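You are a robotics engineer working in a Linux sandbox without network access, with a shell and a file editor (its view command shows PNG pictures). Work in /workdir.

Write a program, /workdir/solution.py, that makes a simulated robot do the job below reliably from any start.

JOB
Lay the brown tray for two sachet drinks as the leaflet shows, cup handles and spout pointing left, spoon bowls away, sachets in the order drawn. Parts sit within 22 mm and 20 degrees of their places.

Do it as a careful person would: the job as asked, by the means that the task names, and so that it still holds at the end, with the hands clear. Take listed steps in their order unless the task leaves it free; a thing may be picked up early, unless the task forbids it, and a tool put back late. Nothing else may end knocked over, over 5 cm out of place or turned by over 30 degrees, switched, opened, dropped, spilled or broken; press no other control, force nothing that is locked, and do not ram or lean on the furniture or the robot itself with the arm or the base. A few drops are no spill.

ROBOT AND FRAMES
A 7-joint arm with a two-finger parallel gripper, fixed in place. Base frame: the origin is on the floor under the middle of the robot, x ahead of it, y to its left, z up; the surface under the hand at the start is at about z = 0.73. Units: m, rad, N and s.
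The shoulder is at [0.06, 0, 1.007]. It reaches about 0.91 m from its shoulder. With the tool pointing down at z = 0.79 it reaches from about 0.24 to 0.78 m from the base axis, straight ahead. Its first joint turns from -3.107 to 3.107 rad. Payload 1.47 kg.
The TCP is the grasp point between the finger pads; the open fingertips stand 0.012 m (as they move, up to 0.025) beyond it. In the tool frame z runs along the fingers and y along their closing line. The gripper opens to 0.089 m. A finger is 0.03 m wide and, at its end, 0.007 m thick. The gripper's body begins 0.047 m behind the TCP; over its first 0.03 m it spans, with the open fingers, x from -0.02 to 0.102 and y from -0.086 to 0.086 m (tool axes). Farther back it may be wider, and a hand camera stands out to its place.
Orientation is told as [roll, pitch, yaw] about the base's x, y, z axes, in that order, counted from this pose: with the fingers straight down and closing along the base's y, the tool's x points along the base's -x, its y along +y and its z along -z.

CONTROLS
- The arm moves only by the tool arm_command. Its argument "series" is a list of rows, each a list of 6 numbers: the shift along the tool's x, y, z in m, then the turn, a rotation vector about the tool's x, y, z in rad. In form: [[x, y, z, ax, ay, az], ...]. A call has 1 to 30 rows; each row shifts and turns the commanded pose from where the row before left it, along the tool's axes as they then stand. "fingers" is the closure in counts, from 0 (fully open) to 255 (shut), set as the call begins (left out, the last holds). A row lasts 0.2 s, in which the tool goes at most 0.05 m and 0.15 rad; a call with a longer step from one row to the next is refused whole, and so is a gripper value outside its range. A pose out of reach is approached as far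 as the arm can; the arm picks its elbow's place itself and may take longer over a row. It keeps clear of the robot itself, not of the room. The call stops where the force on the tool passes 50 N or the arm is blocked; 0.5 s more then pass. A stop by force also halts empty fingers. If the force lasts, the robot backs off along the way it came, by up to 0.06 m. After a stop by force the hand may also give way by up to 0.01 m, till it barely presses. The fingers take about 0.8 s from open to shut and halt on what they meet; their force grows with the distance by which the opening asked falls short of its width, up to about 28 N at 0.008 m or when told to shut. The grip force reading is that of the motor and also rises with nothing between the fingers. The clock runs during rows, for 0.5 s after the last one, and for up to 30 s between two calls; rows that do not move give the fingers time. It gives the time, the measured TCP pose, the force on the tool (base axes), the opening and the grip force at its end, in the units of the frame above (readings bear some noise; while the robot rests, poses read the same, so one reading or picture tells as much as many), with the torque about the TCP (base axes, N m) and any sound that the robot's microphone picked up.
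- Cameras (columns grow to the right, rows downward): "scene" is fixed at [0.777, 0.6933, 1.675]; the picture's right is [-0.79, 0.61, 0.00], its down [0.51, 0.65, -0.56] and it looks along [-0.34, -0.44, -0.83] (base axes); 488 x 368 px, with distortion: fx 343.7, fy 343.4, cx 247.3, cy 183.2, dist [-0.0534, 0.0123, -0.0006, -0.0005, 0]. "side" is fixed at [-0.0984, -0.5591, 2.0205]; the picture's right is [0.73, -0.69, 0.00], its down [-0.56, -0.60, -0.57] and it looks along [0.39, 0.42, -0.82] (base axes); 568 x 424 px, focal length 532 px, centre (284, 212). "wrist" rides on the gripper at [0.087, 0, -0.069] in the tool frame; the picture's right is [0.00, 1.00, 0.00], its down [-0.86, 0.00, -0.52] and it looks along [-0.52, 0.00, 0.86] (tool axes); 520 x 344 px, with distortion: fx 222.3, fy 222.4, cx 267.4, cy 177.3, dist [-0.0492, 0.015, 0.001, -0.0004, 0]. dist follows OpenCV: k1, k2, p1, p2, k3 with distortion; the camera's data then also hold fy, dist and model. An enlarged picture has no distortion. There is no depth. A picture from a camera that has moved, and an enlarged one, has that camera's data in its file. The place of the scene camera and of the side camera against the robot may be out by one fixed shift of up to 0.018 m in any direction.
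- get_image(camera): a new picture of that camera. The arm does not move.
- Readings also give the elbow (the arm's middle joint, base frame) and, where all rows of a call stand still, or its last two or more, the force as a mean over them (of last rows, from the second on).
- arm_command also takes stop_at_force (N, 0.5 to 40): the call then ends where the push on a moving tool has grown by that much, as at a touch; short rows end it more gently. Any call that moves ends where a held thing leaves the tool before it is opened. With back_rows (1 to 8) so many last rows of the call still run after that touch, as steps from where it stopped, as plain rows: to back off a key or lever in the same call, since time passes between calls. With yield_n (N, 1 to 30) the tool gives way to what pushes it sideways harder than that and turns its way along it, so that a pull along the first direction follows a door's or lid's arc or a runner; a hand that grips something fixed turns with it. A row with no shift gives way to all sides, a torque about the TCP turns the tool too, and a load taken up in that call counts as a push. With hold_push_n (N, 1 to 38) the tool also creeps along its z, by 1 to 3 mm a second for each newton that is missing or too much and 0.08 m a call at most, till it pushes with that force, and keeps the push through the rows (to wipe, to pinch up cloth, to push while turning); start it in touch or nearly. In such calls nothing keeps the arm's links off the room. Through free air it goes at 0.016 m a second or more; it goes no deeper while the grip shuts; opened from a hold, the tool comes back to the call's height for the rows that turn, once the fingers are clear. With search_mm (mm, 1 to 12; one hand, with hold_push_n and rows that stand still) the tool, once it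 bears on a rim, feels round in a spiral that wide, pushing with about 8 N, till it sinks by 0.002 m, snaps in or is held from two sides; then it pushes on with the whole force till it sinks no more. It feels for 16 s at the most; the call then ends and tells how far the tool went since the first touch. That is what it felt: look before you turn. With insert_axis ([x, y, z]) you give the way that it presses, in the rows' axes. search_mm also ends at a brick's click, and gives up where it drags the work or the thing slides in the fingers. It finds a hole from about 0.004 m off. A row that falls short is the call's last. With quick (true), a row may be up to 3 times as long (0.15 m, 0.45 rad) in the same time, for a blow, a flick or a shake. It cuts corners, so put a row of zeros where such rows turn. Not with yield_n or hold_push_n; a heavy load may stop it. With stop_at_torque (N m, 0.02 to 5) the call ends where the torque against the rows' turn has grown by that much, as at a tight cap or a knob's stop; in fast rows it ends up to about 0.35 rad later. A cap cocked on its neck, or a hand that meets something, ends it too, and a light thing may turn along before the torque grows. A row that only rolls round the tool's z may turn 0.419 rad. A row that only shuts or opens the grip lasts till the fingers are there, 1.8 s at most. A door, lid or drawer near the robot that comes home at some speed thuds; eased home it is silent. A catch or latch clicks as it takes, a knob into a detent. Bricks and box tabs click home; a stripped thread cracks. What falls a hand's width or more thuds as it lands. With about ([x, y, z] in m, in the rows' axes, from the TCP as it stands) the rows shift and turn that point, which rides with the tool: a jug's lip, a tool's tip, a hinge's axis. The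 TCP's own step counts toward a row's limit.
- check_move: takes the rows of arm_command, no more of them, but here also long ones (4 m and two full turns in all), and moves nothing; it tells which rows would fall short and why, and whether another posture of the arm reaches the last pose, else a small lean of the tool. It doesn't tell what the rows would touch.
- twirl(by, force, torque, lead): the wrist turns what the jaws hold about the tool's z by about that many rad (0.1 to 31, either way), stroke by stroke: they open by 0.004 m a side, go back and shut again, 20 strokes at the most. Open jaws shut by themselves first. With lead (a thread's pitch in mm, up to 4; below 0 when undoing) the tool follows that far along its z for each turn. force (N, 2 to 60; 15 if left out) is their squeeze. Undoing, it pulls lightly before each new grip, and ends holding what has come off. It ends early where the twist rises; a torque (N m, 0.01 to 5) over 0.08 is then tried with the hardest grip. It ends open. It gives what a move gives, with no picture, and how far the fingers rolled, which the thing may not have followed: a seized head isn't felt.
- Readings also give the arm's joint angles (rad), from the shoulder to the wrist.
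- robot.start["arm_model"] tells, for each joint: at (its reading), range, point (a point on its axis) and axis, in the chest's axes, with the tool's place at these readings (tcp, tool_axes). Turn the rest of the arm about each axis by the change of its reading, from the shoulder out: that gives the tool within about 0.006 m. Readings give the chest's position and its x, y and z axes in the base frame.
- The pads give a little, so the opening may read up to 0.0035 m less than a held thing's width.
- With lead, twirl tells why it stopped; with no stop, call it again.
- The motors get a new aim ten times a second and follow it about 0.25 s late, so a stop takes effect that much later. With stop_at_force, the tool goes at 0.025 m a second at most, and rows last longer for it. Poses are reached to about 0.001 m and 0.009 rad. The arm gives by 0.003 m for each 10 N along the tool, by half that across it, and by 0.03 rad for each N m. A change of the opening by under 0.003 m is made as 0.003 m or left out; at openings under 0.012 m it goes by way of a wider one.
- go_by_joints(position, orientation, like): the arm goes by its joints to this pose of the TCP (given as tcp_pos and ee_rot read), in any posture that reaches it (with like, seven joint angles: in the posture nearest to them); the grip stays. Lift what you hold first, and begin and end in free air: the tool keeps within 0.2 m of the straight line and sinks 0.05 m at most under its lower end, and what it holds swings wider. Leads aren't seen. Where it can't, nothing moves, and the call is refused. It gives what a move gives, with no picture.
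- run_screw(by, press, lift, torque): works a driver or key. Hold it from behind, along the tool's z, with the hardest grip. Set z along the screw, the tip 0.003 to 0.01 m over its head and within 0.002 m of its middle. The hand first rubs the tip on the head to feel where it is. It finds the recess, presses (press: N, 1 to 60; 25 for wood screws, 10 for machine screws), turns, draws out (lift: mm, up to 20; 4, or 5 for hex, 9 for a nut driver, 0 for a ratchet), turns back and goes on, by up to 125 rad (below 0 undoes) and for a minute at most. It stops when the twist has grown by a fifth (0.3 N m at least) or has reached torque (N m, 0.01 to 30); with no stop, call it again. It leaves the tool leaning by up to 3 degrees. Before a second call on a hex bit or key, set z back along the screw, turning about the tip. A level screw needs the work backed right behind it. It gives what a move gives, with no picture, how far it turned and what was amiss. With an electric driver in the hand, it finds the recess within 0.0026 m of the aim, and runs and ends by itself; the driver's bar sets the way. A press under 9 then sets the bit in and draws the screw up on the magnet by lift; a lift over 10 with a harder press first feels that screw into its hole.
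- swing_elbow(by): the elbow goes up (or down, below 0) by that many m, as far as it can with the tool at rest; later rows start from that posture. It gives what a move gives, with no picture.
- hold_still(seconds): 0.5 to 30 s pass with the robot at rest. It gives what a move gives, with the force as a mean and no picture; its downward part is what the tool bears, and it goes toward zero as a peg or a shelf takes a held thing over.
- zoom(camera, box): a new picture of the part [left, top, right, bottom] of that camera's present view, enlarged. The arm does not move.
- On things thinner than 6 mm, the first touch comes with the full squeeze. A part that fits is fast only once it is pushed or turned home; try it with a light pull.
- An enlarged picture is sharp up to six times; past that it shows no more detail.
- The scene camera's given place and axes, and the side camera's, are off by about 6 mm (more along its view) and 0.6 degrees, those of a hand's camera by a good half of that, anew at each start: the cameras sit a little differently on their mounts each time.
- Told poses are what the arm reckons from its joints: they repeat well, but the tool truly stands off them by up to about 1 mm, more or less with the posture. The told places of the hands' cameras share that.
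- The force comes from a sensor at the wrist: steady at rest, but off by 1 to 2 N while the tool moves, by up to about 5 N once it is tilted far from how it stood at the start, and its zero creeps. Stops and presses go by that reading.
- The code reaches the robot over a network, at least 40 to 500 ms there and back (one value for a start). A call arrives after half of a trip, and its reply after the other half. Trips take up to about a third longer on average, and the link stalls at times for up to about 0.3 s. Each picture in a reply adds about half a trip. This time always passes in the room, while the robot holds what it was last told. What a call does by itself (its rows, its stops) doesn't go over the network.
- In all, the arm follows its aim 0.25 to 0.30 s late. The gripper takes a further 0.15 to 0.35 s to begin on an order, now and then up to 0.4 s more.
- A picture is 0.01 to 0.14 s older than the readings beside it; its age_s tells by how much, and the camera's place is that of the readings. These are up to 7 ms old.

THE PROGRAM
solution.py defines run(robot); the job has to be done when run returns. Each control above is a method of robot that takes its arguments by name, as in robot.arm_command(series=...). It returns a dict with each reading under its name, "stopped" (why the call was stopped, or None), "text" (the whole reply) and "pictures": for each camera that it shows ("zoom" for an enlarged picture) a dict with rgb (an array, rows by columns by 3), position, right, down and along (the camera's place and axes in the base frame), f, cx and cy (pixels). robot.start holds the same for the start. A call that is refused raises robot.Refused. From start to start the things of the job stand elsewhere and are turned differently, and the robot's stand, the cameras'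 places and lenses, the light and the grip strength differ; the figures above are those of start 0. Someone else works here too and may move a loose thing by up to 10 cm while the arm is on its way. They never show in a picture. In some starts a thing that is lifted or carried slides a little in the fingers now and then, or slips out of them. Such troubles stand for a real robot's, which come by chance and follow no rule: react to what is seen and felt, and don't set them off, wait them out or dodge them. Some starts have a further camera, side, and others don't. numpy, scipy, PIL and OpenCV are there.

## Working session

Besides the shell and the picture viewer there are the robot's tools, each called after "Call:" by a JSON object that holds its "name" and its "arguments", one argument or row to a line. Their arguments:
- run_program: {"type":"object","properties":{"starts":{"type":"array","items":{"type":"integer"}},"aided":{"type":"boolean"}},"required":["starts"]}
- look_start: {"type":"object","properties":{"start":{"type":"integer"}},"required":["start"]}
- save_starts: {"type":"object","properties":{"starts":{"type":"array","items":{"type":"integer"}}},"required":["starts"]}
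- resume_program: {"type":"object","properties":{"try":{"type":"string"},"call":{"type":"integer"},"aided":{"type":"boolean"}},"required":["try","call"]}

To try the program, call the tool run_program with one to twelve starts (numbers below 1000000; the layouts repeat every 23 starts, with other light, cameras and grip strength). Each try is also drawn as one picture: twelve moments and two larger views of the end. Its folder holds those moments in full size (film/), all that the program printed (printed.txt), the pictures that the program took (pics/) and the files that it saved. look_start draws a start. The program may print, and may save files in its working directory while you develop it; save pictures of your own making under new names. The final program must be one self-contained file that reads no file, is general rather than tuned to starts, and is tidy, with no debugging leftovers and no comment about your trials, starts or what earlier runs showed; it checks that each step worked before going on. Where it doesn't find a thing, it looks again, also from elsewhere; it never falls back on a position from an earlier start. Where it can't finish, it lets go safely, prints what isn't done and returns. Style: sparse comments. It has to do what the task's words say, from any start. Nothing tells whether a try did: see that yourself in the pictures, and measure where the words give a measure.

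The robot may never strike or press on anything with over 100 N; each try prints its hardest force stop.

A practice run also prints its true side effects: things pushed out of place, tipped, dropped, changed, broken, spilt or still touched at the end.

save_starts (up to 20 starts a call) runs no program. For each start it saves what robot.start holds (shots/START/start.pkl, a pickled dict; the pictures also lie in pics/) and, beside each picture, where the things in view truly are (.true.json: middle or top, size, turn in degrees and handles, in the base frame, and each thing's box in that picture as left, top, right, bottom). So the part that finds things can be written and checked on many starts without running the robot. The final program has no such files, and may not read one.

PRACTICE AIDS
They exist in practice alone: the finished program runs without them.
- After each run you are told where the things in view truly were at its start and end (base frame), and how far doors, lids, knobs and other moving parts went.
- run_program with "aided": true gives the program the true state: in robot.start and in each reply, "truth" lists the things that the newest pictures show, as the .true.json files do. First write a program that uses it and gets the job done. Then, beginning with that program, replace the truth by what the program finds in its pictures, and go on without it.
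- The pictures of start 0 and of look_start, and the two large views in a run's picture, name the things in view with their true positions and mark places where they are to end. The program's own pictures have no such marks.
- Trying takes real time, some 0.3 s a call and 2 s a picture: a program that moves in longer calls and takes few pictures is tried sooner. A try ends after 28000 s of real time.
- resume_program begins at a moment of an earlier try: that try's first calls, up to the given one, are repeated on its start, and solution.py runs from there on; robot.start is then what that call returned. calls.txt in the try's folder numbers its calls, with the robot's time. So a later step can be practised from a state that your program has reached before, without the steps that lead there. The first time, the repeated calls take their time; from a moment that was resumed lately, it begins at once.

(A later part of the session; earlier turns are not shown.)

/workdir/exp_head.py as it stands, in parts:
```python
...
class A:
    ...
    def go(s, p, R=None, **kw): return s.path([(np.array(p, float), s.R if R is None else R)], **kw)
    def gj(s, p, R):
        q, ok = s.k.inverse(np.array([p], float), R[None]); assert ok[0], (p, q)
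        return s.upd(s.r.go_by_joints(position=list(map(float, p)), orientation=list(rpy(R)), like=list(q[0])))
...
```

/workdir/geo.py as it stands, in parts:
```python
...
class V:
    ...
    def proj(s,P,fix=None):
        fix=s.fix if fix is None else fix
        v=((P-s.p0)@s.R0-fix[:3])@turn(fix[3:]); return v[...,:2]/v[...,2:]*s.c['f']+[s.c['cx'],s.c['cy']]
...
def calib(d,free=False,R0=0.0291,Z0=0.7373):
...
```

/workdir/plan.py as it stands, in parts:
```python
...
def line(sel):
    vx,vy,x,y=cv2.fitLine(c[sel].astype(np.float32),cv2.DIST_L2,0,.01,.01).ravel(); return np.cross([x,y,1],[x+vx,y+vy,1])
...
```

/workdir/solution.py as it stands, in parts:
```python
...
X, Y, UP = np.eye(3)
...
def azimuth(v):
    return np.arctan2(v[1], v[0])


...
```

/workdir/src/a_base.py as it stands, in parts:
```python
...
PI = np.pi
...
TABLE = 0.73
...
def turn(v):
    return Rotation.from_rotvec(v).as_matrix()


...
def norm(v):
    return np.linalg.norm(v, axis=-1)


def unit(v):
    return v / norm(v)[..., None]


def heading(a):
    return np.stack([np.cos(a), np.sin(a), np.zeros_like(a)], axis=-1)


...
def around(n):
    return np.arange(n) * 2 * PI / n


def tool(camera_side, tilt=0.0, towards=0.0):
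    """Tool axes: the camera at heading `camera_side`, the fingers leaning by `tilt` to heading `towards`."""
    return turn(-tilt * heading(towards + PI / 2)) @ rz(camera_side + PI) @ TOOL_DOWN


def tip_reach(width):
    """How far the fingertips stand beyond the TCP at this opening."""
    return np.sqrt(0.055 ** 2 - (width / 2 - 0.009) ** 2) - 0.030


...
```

View /workdir/pics/geo.png

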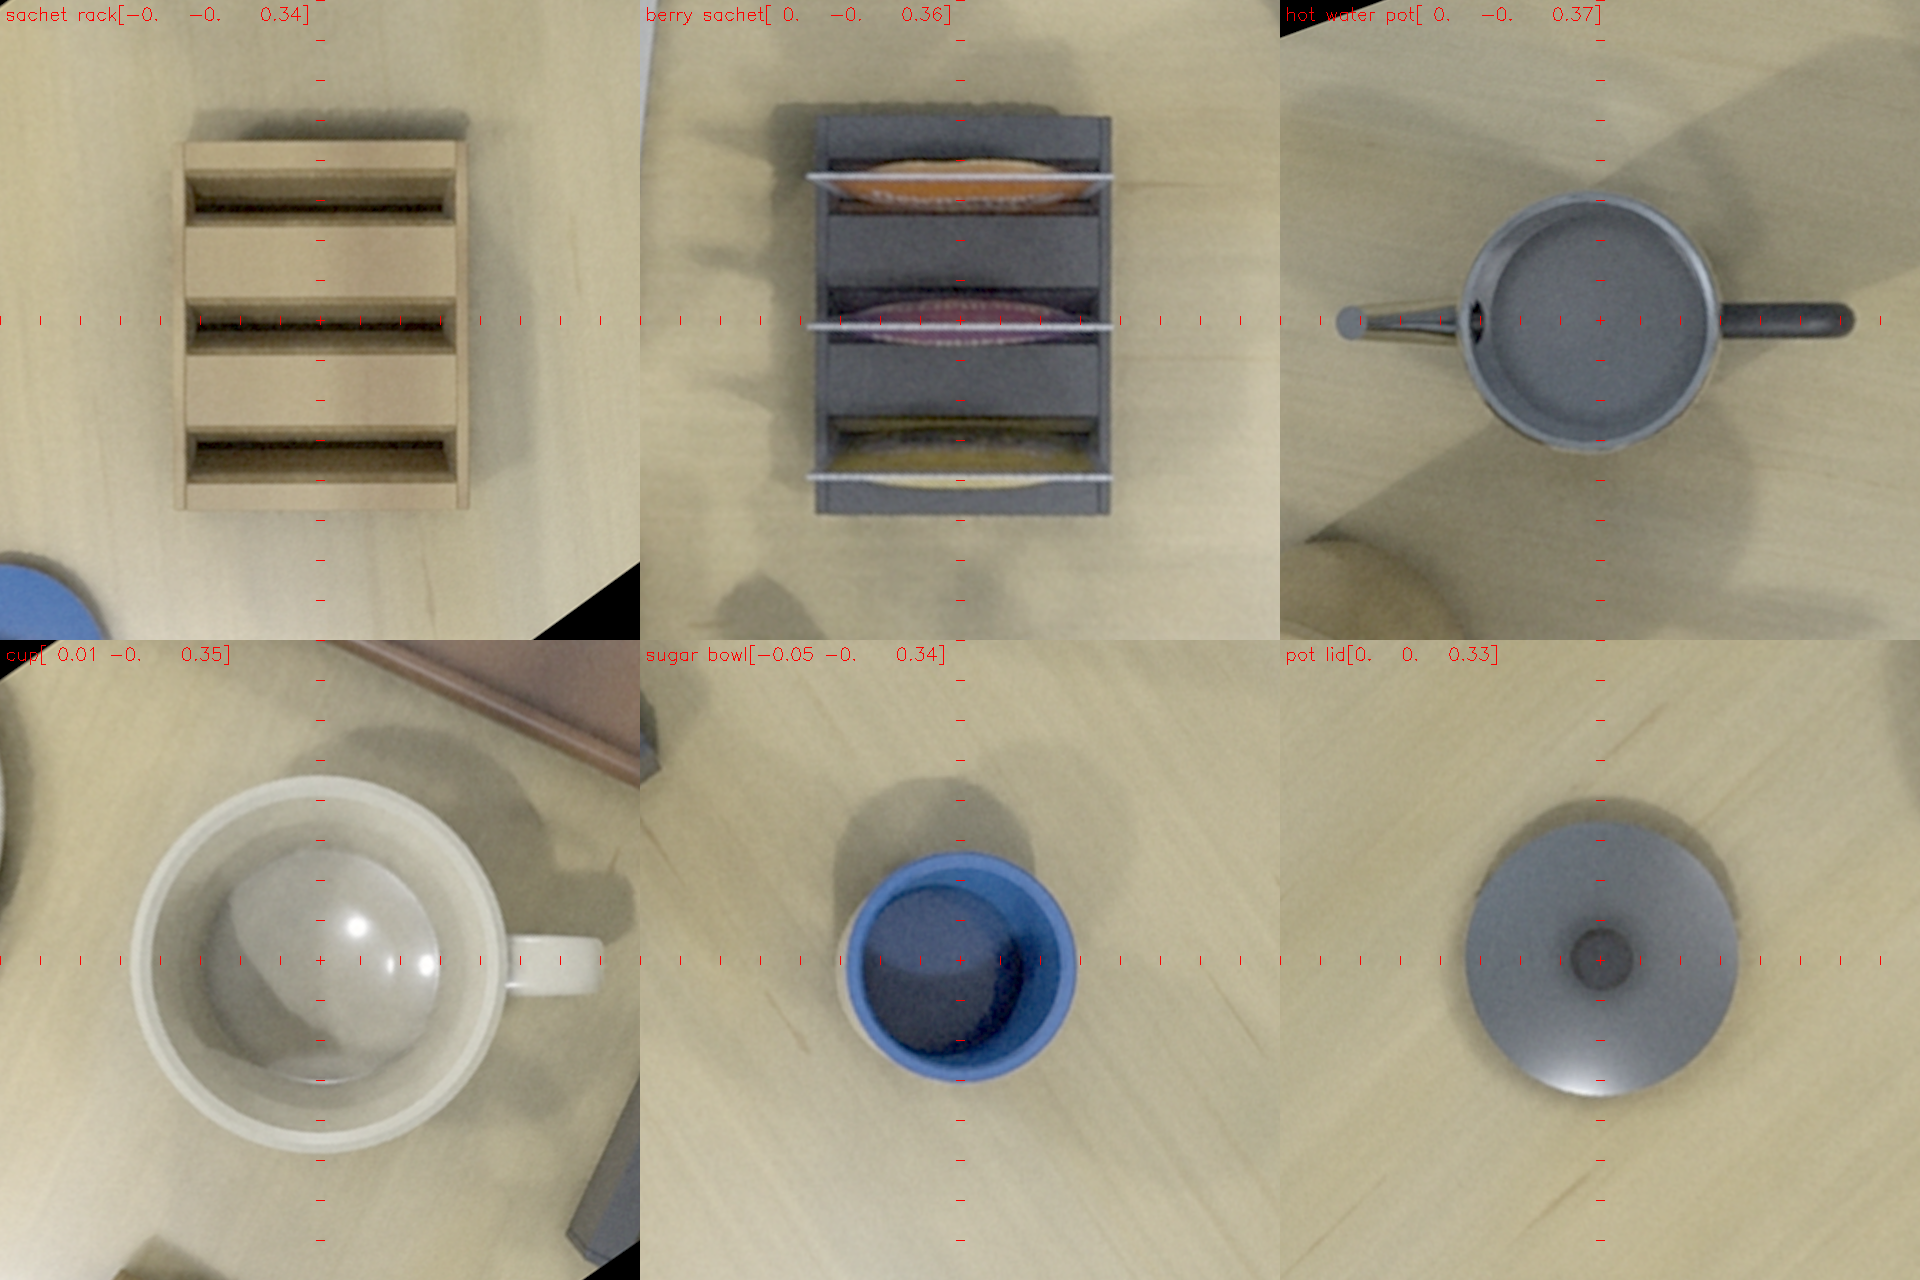

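```bash
cd /workdir && ls runs/010_start6 runs/009_start6; cat runs/010_start6/printed.txt | head -40; cat > side.py <<'E'
import pickle
def run(robot):
    a = A(robot); w = robot.start['pictures']['wrist']
    C = a.R.T @ np.column_stack([w['right'], w['down'], w['along']]); c = a.R.T @ (w['position'] - a.p)
    out = []
    def look(P, radius, dist, tag, az, elev):
        P = np.array(P, float); ray = C @ unit(np.array([0, -0.35, 1.0])); lean = np.arccos(ray[2])
        R = turn(-(PI / 2 - elev) * heading(az + PI / 2)) @ tool(az + PI, lean, az + PI)
        p = P - R @ (ray * dist + c)
        a.gj(p + [0, 0, 0.12], R); a.go(p, R)
        u, v = w['cx'], w['cy'] - 0.35 * w['f']; h = min(radius / dist * w['f'] * 1.12, v)
        o = robot.zoom(camera='wrist', box=[int(u - 1.5 * h), int(v - h), int(u + 1.5 * h), int(v + h)])
        out.append(dict(tag=tag, pic=o['pictures']['zoom'], target=P)); a.go(p + [0, 0, 0.15], R)
    for args in (([0.39, -0.449, 0.743], 0.03, 0.2, 'sugar lid', -0.3, 0.28), ([0.517, -0.27, 0.76], 0.06, 0.22, 'cup', -1.35, 0.3),
                 ([0.715, 0.337, 0.776], 0.07, 0.3, 'pot', 0.3, 0.5), ([0.515, 0.52, 0.83], 0.08, 0.25, 'spoons', 0.6, 0.1), ([0.515, 0.52, 0.83], 0.08, 0.25, 'spoons', 1.2, 0.1)):
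        try: look(*args)
        except Exception as e: print(args, e)
    pickle.dump(dict(shots=out), open('side.pkl', 'wb'))
E
cat src/a_base.py exp_head.py side.py > solution.py
```

```text
runs/009_start6:
calls.txt
film
film.png
pics
printed.txt
solution.py

runs/010_start6:
calls.txt
film
film.png
pics
printed.txt
solution.py
(array([[ 0.9  ,  0.681,  0.   ,  1.365, -0.009,  1.081,  0.503],
       [ 0.954,  0.405,  0.   ,  1.578, -0.01 ,  1.144,  0.556]]), array([ True,  True]))
above p [0.442 0.482 0.949] w 0.0508 gf 0.0 F [0.1, 0.14, 0.07] T [-0.03, 0.02, 0.0] 
      spoon [0.49, 0.516, 0.809] yaw -157.0 tilt 49 [0.738, 0.881]
      spoon [0.492, 0.537, 0.809] yaw 140.0 tilt 122 [0.731, 0.888]
in p [0.462 0.504 0.868] w 0.0508 gf 0.1 F [-0.2, -0.3, 0.4] T [0.04, -0.03, 0.01] 
      spoon [0.49, 0.516, 0.809] yaw -157.0 tilt 49 [0.738, 0.881]
      spoon [0.492, 0.537, 0.809] yaw 140.0 tilt 122 [0.731, 0.888]
[-0.    -0.    -0.001]
shut p [0.462 0.504 0.867] w 0.038 gf 27.8 F [-0.18, -0.08, 0.35] T [0.02, -0.03, 0.01] 
      spoon [0.49, 0.516, 0.809] yaw -157.0 tilt 49 [0.738, 0.881]
      spoon [0.492, 0.537, 0.809] yaw 140.0 tilt 122 [0.731, 0.888]
lift p [0.444 0.497 0.891] w 0.038 gf 28.0 F [0.1, 0.1, -0.2] T [0.01, -0.01, 0.0] 
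      spoon [0.471, 0.509, 0.833] yaw -157.0 tilt 49 [0.762, 0.905]
      spoon [0.489, 0.534, 0.809] yaw 142.0 tilt 122 [0.73, 0.889]
lift p [0.417 0.467 0.991] w 0.038 gf 27.6 F [0.0, 0.0, 0.0] T [-0.01, 0.02, 0.0] 
      spoon [0.445, 0.479, 0.933] yaw -157.0 tilt 49 [0.862, 1.005]
      spoon [0.489, 0.534, 0.809] yaw 142.0 tilt 122 [0.73, 0.889]
carried p [0.438 0.124 0.856] w 0.038 gf 27.7 F [-0.2, 0.2, -0.1] T [-0.02, -0.02, 0.03] 
      spoon [0.378, 0.125, 0.831] yaw -1.0 tilt 9 [0.81, 0.852]
STOP stopped in row 12: the force on the tool changed by as much as was asked; the commanded pose now lies on the row's line, as far along as the tool got
touch p [0.438 0.125 0.763] w 0.038 gf 27.7 F [-0.32, 0.0, 0.03] T [-0.01, 0.0, 0.01] 
      spoon [0.377, 0.126, 0.745] yaw -1.0 tilt 2 [0.735, 0.755]
[-0.     0.001 -0.013]
arc 0.12 p [0.44  0.124 0.772] w 0.038 gf 27.4 F [-0.23, 0.18, -0.26] T [-0.01, -0.02, 0.03] 
      spoon [0.377, 0.124, 0.761] yaw 0.0 tilt 5 [0.747, 0.776]
arc 0.10 p [0.44  0.123 0.768] w 0.038 gf 27.4 F [-0.3, 0.11, -0.3] T [-0.01, -0.01, 0.03] 
      spoon [0.377, 0.124, 0.757] yaw 0.0 tilt 5 [0.743, 0.771]
arc 0.07 p [0.44  0.125 0.764] w 0.038 gf 28.3 F [-0.25, 0.04, -0.22] T [0.01, -0.02, 0.0] 
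      spoon [0.377, 0.125, 0.753] yaw 0.0 tilt 5 [0.739, 0.768]
arc 0.04 p [0.44  0.123 0.762] w 0.038 gf 28.1 F [-0.67, -0.19, 3.83] T [0.0, 0.0, 0.02] 
      spoon [0.377, 0.124, 0.751] yaw 0.0 tilt 4 [0.737, 0.765]
open p [0.44  0.123 0.762] w 0.0512 gf 0.0 F [-0.33, 0.14, 0.13] T [-0.01, -0.03, 0.02] 
      spoon [0.378, 0.123, 0.742] yaw 0.0 tilt 6 [0.732, 0.751]
away p [0.439 0.123 0.911] w 0.0512 gf 0.1 F [-0.3, 0.2, 0.2] T [-0.02, -0.03, 0.02] 
      spoon [0.378, 0.123, 0.742] yaw 0.0 tilt 6 [0.732, 0.751]
(array([[ 1.021,  0.964,  0.   ,  0.878, -0.213,  1.337, -1.37 ],
       [ 1.104,  1.132,  0.   ,  0.55 , -0.207,  1.735, -1.37 ]]), array([ True, False]))
above p [0.441 0.54  0.95 ] w 0.0512 gf 0.1 F [0.05, 0.17, 0.02] T [-0.04, 0.01, -0.01] 
      spoon [0.489, 0.534, 0.809] yaw 142.0 tilt 122 [0.73, 0.889]
```

Call:
{"name": "run_program", "arguments": {
  "starts": [0],
  "aided": true
}}

```text
start 0: the program ran to its end; ended at 35 s after 20 calls; force stops 0; side effects: none; picture: runs/014_start0/film.png
truly, at the start (base frame, m): serving tray middle [0.47, 0.04, 0.74], turned -90.0 degrees; saucer middle [0.362, 0.399, 0.739], turned -95.0 degrees; cup middle [0.543, 0.352, 0.76], turned 5.0 degrees; spoon middle [0.515, 0.509, 0.809], turned -130.0 degrees; saucer middle [0.353, -0.288, 0.739], turned -86.0 degrees; cup middle [0.529, -0.264, 0.76], turned 25.0 degrees; spoon middle [0.507, 0.529, 0.809], turned 167.0 degrees; sachet rack middle [0.506, -0.427, 0.746], turned -169.0 degrees; orange sachet middle [0.696, -0.275, 0.775], turned -90.0 degrees; lemon sachet middle [0.632, -0.275, 0.775], turned -90.0 degrees; berry sachet middle [0.664, -0.275, 0.775], turned -90.0 degrees; hot water pot middle [0.715,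 0.337, 0.776], turned 107.0 degrees; pot lid middle [0.737, 0.477, 0.743], turned 37.0 degrees; sugar bowl middle [0.614, -0.462, 0.757], turned 21.0 degrees; sugar lid middle [0.39, -0.449, 0.743], turned 19.0 degrees; leaflet middle [0.774, 0.009, 0.863], turned -98.0 degrees
truly, at the end (base frame, m): serving tray middle [0.47, 0.04, 0.74], turned -90.0 degrees; saucer middle [0.362, 0.399, 0.739], turned -95.0 degrees; cup middle [0.543, 0.352, 0.76], turned 5.0 degrees; spoon middle [0.515, 0.509, 0.809], turned -130.0 degrees; saucer middle [0.353, -0.288, 0.739], turned -86.0 degrees; cup middle [0.529, -0.264, 0.76], turned 25.0 degrees; spoon middle [0.507, 0.529, 0.809], turned 167.0 degrees; sachet rack middle [0.506, -0.427, 0.746], turned -169.0 degrees; orange sachet middle [0.696, -0.275, 0.775], turned -90.0 degrees; lemon sachet middle [0.632, -0.275, 0.775], turned -90.0 degrees; berry sachet middle [0.664, -0.275, 0.775], turned -90.0 degrees; hot water pot middle [0.715, 0.337, 0.776], turned 107.0 degrees; pot lid middle [0.737, 0.477, 0.743], turned 37.0 degrees; sugar bowl middle [0.614, -0.462, 0.757], turned 21.0 degrees; sugar lid middle [0.39, -0.449, 0.743], turned 19.0 degrees; spoon pot middle [0.524, 0.525, 0.78], turned -64.0 degrees
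```

```bash
cd /workdir && cat runs/014_start0/printed.txt; sed -n '/^def run/,$p' runs/010_start6/solution.py; tail -22 runs/010_start6/printed.txt; python3 - <<'E'
from geo import *
d=pickle.load(open('runs/014_start0/side.pkl','rb')); x,_,_=calib(pickle.load(open('data/g0.pkl','rb'))); ims=[]
for s in d['shots']:
    v=V(s['pic']); v.fix=x[:6]; c=s['target']; az=azimuth(c-v.p0); half={'sugar lid':0.04,'cup':0.08,'pot':0.08}.get(s['tag'],0.08)
    g=np.linspace(-half,half,480); u,w=np.meshgrid(g,-g); P=c+u[...,None]*heading(az-PI/2)+w[...,None]*UP
    uv=v.proj(P).astype(np.float32); im=cv2.remap(v.c['rgb'],uv[...,0],uv[...,1],cv2.INTER_CUBIC)[...,::-1]; im=(255*(im/255.)**0.6).astype(np.uint8).copy()
    for k in np.arange(-half,half,0.01):
        p=int(240+k/half*240); cv2.line(im,(p,236),(p,244),(0,0,255),1); cv2.line(im,(236,p),(244,p),(0,0,255),1)
    cv2.putText(im,s['tag']+str(c),(5,20),0,0.5,(0,0,255),1); ims.append(im)
cv2.imwrite('pics/side.png',np.hstack(ims))
E
```

```text
def run(robot):
    a = A(robot)
    for c, yaw, lam, sg, dest, beta in (([0.49, 0.516, 0.809], -157, 41, 1, [0.376, 0.124], 50), ([0.492, 0.537, 0.809], 140, 32, -1, [0.376, -0.086], 110)):
        lam = np.radians(lam); d = heading(np.radians(yaw)); beta = np.radians(beta)
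        ax = d * np.sin(lam) + UP * np.cos(lam); n = sg * (-d * np.cos(lam) + UP * np.sin(lam)); b = np.cross(n, ax)
        S = np.column_stack([ax, b, n]); bowl = np.array(c) + 0.057 * ax + 0.002 * n
        def T(beta, s):
            z = np.array([-np.sin(beta), 0, -np.cos(beta)]); x = s * np.array([np.cos(beta), 0, -np.sin(beta)])
            return np.column_stack([x, np.cross(z, x), z])
        s = -1
        R = S @ T(beta, s); pad = np.array([s * 0.006, 0, tip_reach(0.038) - 0.009])
        g = bowl - R @ pad
        print(a.k.inverse(np.array([g, g + 0.1 * ax]), np.array([R, R])))
        a.gj(g + 0.08 * UP - 0.03 * unit(g * [1, 1, 0]), R); a.grip(0.05); a.snap('above', 'spoon')
        a.go(g - 0.04 * R[:, 2]); a.go(g, stop_at_force=4); a.snap('in', 'spoon'); print(a.p - g)
        a.grip(0.0); a.snap('shut', 'spoon')
        a.go(g + 0.03 * ax, step=0.01); a.snap('lift', 'spoon')
        a.go(g + 0.03 * ax + 0.10 * UP - 0.04 * unit(g * [1, 1, 0]), step=0.02); a.snap('lift', 'spoon')
        robot.zoom(camera='wrist', box=[190, 120, 345, 260])
        bf = np.radians(48); Rf = T(bf, s); L = 0.145; end = np.r_[dest, 0.7355] - 0.088 * X
        el = max(beta - bf, 0.15)
        arc = lambda e, dl=0: end + (L + dl) * np.array([np.cos(e), 0, np.sin(e)]) - Rf @ pad + 0.004 * UP
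        Rf0 = turn(-(el - (beta - bf)) * Y) @ Rf
        a.go([0.4, 0.3, 1.0]); a.go(arc(el) + 0.08 * UP, Rf0); a.snap('carried', 'spoon')
        a.go(arc(el) + 0.02 * UP); a.go(arc(el) - 0.015 * UP, stop_at_force=1.5, step=0.003); a.upd(robot.hold_still(seconds=0.5)); a.snap('touch', 'spoon'); print(a.p - arc(el))
        fzoom(robot, 'scene', a.p - 0.05 * UP, 0.1)
        es = np.linspace(el, 0.045, 13)
        for i in range(0, 12, 3):
            a.path([(arc(e), Rf) for e in es[i + 1:i + 4]], step=0.006, stop_at_force=15); a.upd(robot.hold_still(seconds=0.5)); a.snap('arc %.2f' % es[i + 3], 'spoon')
        fzoom(robot, 'scene', a.p - 0.05 * X, 0.1)
        a.grip(0.05); a.snap('open', 'spoon'); a.go(a.p + 0.15 * UP); a.snap('away', 'spoon')
lift p [0.449 0.574 0.896] w 0.038 gf 28.1 F [0.2, -0.3, 0.3] T [-0.04, -0.05, 0.0] 
      spoon [0.48, 0.546, 0.835] yaw 138.0 tilt 122 [0.756, 0.915]
lift p [0.423 0.542 0.994] w 0.038 gf 28.2 F [-0.2, 0.1, -0.7] T [-0.02, -0.02, 0.0] 
      spoon [0.455, 0.515, 0.934] yaw 138.0 tilt 122 [0.854, 1.014]
carried p [ 0.363 -0.087  0.961] w 0.038 gf 27.8 F [-0.4, 0.4, -0.4] T [-0.04, -0.01, 0.06] 
      spoon [0.331, -0.087, 0.894] yaw 2.0 tilt 62 [0.812, 0.976]
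STOP stopped in row 9: the force on the tool changed by as much as was asked; the commanded pose now lies on the row's line, as far along as the tool got
touch p [ 0.363 -0.086  0.883] w 0.038 gf 28.2 F [-0.23, 0.16, -0.28] T [-0.02, -0.01, 0.03] 
      spoon [0.331, -0.087, 0.817] yaw 2.0 tilt 61 [0.736, 0.897]
[-0.     0.     0.001]
arc 0.82 p [ 0.394 -0.086  0.861] w 0.038 gf 28.0 F [-0.35, 0.22, 0.25] T [0.0, 0.06, 0.01] 
      spoon [0.35, -0.088, 0.803] yaw 3.0 tilt 46 [0.734, 0.872]
arc 0.56 p [ 0.417 -0.086  0.831] w 0.038 gf 27.6 F [-0.11, 0.42, 0.58] T [0.01, 0.07, 0.0] 
      spoon [0.363, -0.089, 0.785] yaw 4.0 tilt 30 [0.734, 0.837]
arc 0.30 p [ 0.434 -0.086  0.798] w 0.038 gf 28.1 F [-0.29, -0.14, 0.2] T [-0.01, 0.01, 0.03] 
      spoon [0.374, -0.09, 0.765] yaw 5.0 tilt 17 [0.733, 0.797]
arc 0.04 p [ 0.439 -0.086  0.762] w 0.038 gf 27.8 F [-3.11, 0.0, 7.21] T [-0.17, 0.14, -0.04] 
      spoon [0.376, -0.092, 0.744] yaw 6.0 tilt 11 [0.732, 0.756]
open p [ 0.439 -0.086  0.762] w 0.0504 gf 0.0 F [-0.03, 0.09, 0.21] T [0.0, 0.01, 0.02] 
      spoon [0.376, -0.091, 0.742] yaw 6.0 tilt 6 [0.732, 0.751]
away p [ 0.439 -0.086  0.911] w 0.0504 gf 0.1 F [-0.2, -0.1, -0.4] T [0.01, 0.02, 0.01] 
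      spoon [0.376, -0.091, 0.742] yaw 6.0 tilt 6 [0.732, 0.751]
```

View /workdir/pics/side.png

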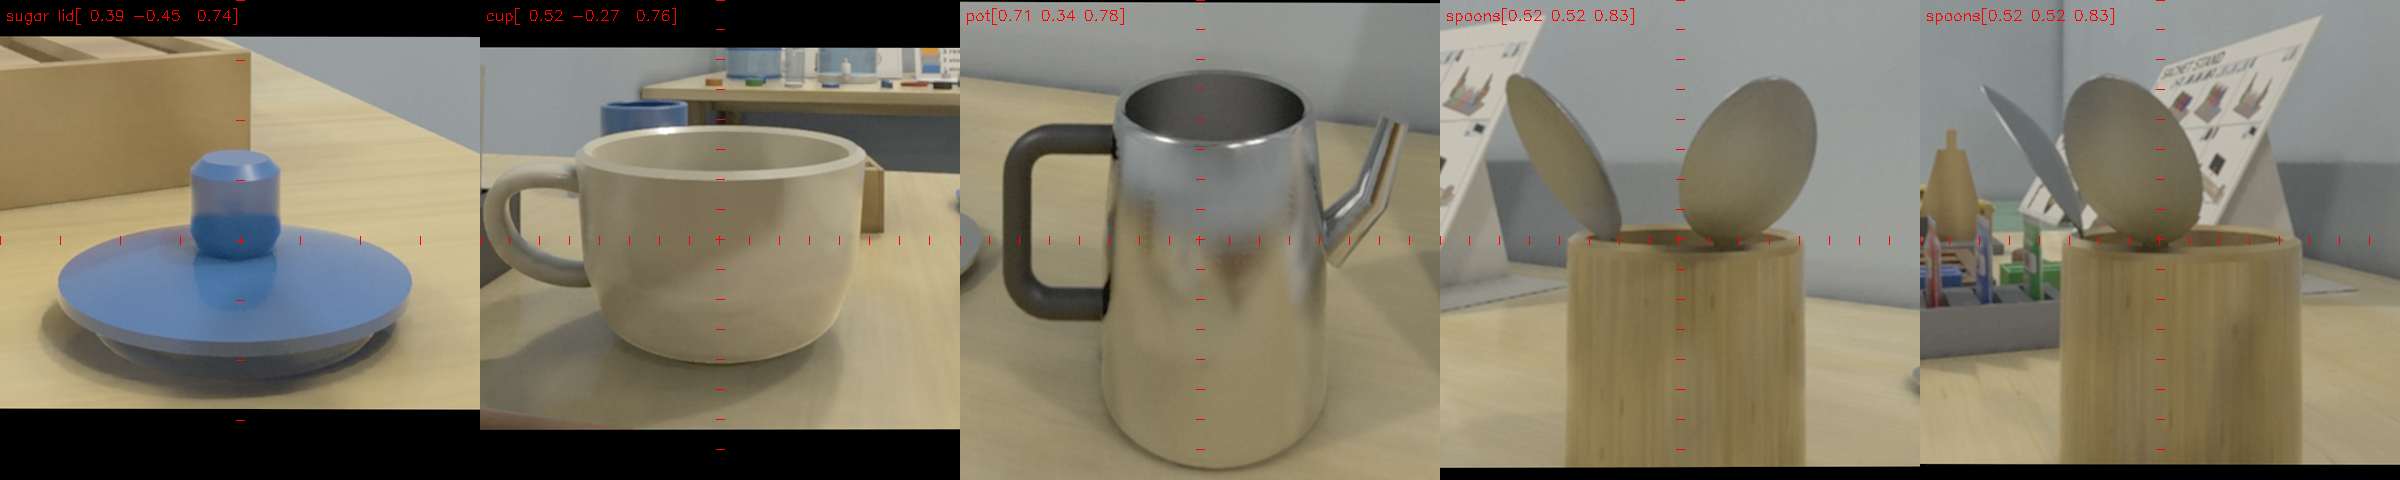

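```bash
cd /workdir && cat > src/b_shapes.py <<'E'


# Shapes: what the hand must keep clear of

@dataclass
class Solid:
    middle: np.ndarray
    half: np.ndarray
    round: bool = False
    lean: float = 0.0

    def distance(self, points):
        v = points @ turn(self.lean * Y) - self.middle
        d = np.abs(v) - self.half
        if self.round:
            d = np.stack([norm(v[..., :2]) - self.half[0], d[..., 2]], axis=-1)
        return norm(np.maximum(d, 0)) + np.minimum(d.max(axis=-1), 0)

    def balls(self, pad=0.0):
        """Rows of x, y, z, radius that fill the solid."""
        r = self.half.min()
        steps = [np.linspace(r - h, h - r, min(5, int(np.ceil(h / r - 0.01)))) for h in self.half]
        return np.array([[*(self.middle + at), r + pad] for at in itertools.product(*steps)])


def block(*sides, **options):
    """A box from its sides in mm; a single number stands for minus to plus that much."""
    ends = np.array([s if isinstance(s, tuple) else (-s, s) for s in sides]) / 1000
    return Solid(ends.mean(axis=1), (ends[:, 1] - ends[:, 0]) / 2, **options)


def drum(radius, bottom, top):
    return block(radius, radius, (bottom, top), round=True)


FINGERTIP = np.vstack([block(15, (0, 7), (-18, 0)).balls(), block(15, (0, 12), (-40, -18)).balls()])
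KNUCKLE = np.vstack([s.balls(0.004) for s in (block(15, (0, 20), (-60, -40)), block(15, (10, 34), (-78, -54)),
                                              block(15, (26, 52), (-92, -66)))])
PALM = np.vstack([s.balls(0.006) for s in (
    block(22, 54, (-100, -47)), block(37, 54, (-170, -96)), block(45, 45, (-300, -170)),
    block((72, 113), 17, (-100, -60)), block((30, 95), 17, (-145, -100)), block((-56, -20), 20, (-140, -85)))])
TIPS = 2 * len(FINGERTIP)


def hand(width):
    """Balls that cover the hand in the tool's frame, those of the fingertips first."""
    shift = [0, width / 2, tip_reach(width), 0]
    return np.vstack([(balls + shift) * [1, side, 1, 1] for balls in (FINGERTIP, KNUCKLE) for side in (1, -1)] + [PALM])


def posed(balls, p, R):
    """The balls at each of many poses."""
    centres = balls[..., :3] @ R.transpose(0, 2, 1) + p[:, None]
    return np.concatenate([centres, np.broadcast_to(balls[..., 3:], centres[..., :1].shape)], axis=-1)


def clearance(balls, things, held=None):
    """For each set of balls, the gap to the table and the things; the fingertips may touch the grip of `held`."""
    centres, radii = balls[..., :3], balls[..., 3]
    gaps = np.minimum(0.04, centres[..., 2] - radii - TABLE + 0.006)
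    for thing in things:
        near = np.nonzero(((centres - thing.p) ** 2).sum(axis=-1) < (thing.kind.extent + 0.04 + radii) ** 2)
        local = thing.local(centres[near])
        for i, solid in enumerate(thing.kind.solids):
            gap = solid.distance(local) - radii[near]
            if thing is held and i == 0:
                gap[near[1] < TIPS] = np.inf
            gaps[near] = np.minimum(gaps[near], gap)
    return gaps.min(axis=-1)


@dataclass
class Grip:
    """A pose of the tool in a part's frame; the fingers slide in from `back` and draw the part out by `pull`."""
    p: np.ndarray
    R: np.ndarray
    opening: float
    width: float
    cost: float
    back: tuple = (0, 0, 0)
    pull: tuple = (0, 0, 0)


def pinches(closings, opening, width, low, radius=0.0, tilts=(0, 12, 22, 32, 42, 52, -15, -30), cost=0.0):
    """Grips on upright faces `radius` from the middle, closing along given headings, with the tips down to `low`."""
    grips = []
    for closing, side, tilt in itertools.product(np.radians(closings), (PI / 2, -PI / 2), np.radians(tilts)):
        R = tool(closing + side, tilt, closing + side)
        pad = radius * heading(closing) + (low + 0.015 * (abs(np.sin(tilt)) + np.cos(tilt))) * UP
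        grips.append(Grip(pad - (tip_reach(width) - 0.015) * R[:, 2], R, opening, width,
                          cost + max(tilt, -2.5 * tilt)))
    return grips


def saucer_grips():
    """One finger slides in under the rim from the side, the other lies on it."""
    grips = []
    for way, side, (tilt, cost) in itertools.product(around(24), (PI / 2, -PI / 2), ((0.87, 0), (0.75, 0.6))):
        R = tool(way + side, tilt, way)
        up = np.sin(tilt) * UP + np.cos(tilt) * heading(way)
        depth = (0.013 - 0.007 * np.sin(tilt)) / np.cos(tilt)
        p = 0.0145 * UP - 0.0725 * heading(way) + (depth - tip_reach(0.016)) * R[:, 2] + 0.008 * up
        grips.append(Grip(p, R, 0.016, 0.006, cost, back=-0.025 * heading(way) + 0.001 * UP))
    return grips


def spoon_grips():
    """Across the bowl, from its tip's end."""
    grips = []
    for slope, side in itertools.product(np.radians([50, 35, 20, 65, 80, 95, 110]), (PI, 0)):
        R = tool(PI + side, slope, PI)
        pad = [-0.006 * np.cos(side + PI), 0, tip_reach(0.038) - 0.009] * np.array([1, 1, 1])
        grips.append(Grip(-R @ [0.006 * -np.cos(side), 0, pad[2]], R, 0.052, 0.038, abs(slope - 0.87) + side / 6,
                          back=-0.03 * R[:, 2], pull=(0.03, 0, 0)))
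    return grips
E
python3 - <<'E'
exec(open('/workdir/src/a_base.py').read())
np.set_printoptions(precision=2,suppress=True)
b=np.radians(50)
for s in (-1,1):
    z=np.array([-np.sin(b),0,-np.cos(b)]); x=s*np.array([np.cos(b),0,-np.sin(b)]); print(s,np.column_stack([x,np.cross(z,x),z]))
print(tool(PI,b,PI)); print(tool(0,b,PI))
E
```

```text
-1 [[-0.64  0.   -0.77]
 [-0.    1.    0.  ]
 [ 0.77  0.   -0.64]]
1 [[ 0.64  0.   -0.77]
 [ 0.   -1.    0.  ]
 [-0.77 -0.   -0.64]]
[[-0.64  0.   -0.77]
 [ 0.    1.    0.  ]
 [ 0.77 -0.   -0.64]]
[[ 0.64 -0.   -0.77]
 [-0.   -1.    0.  ]
 [-0.77 -0.   -0.64]]
```

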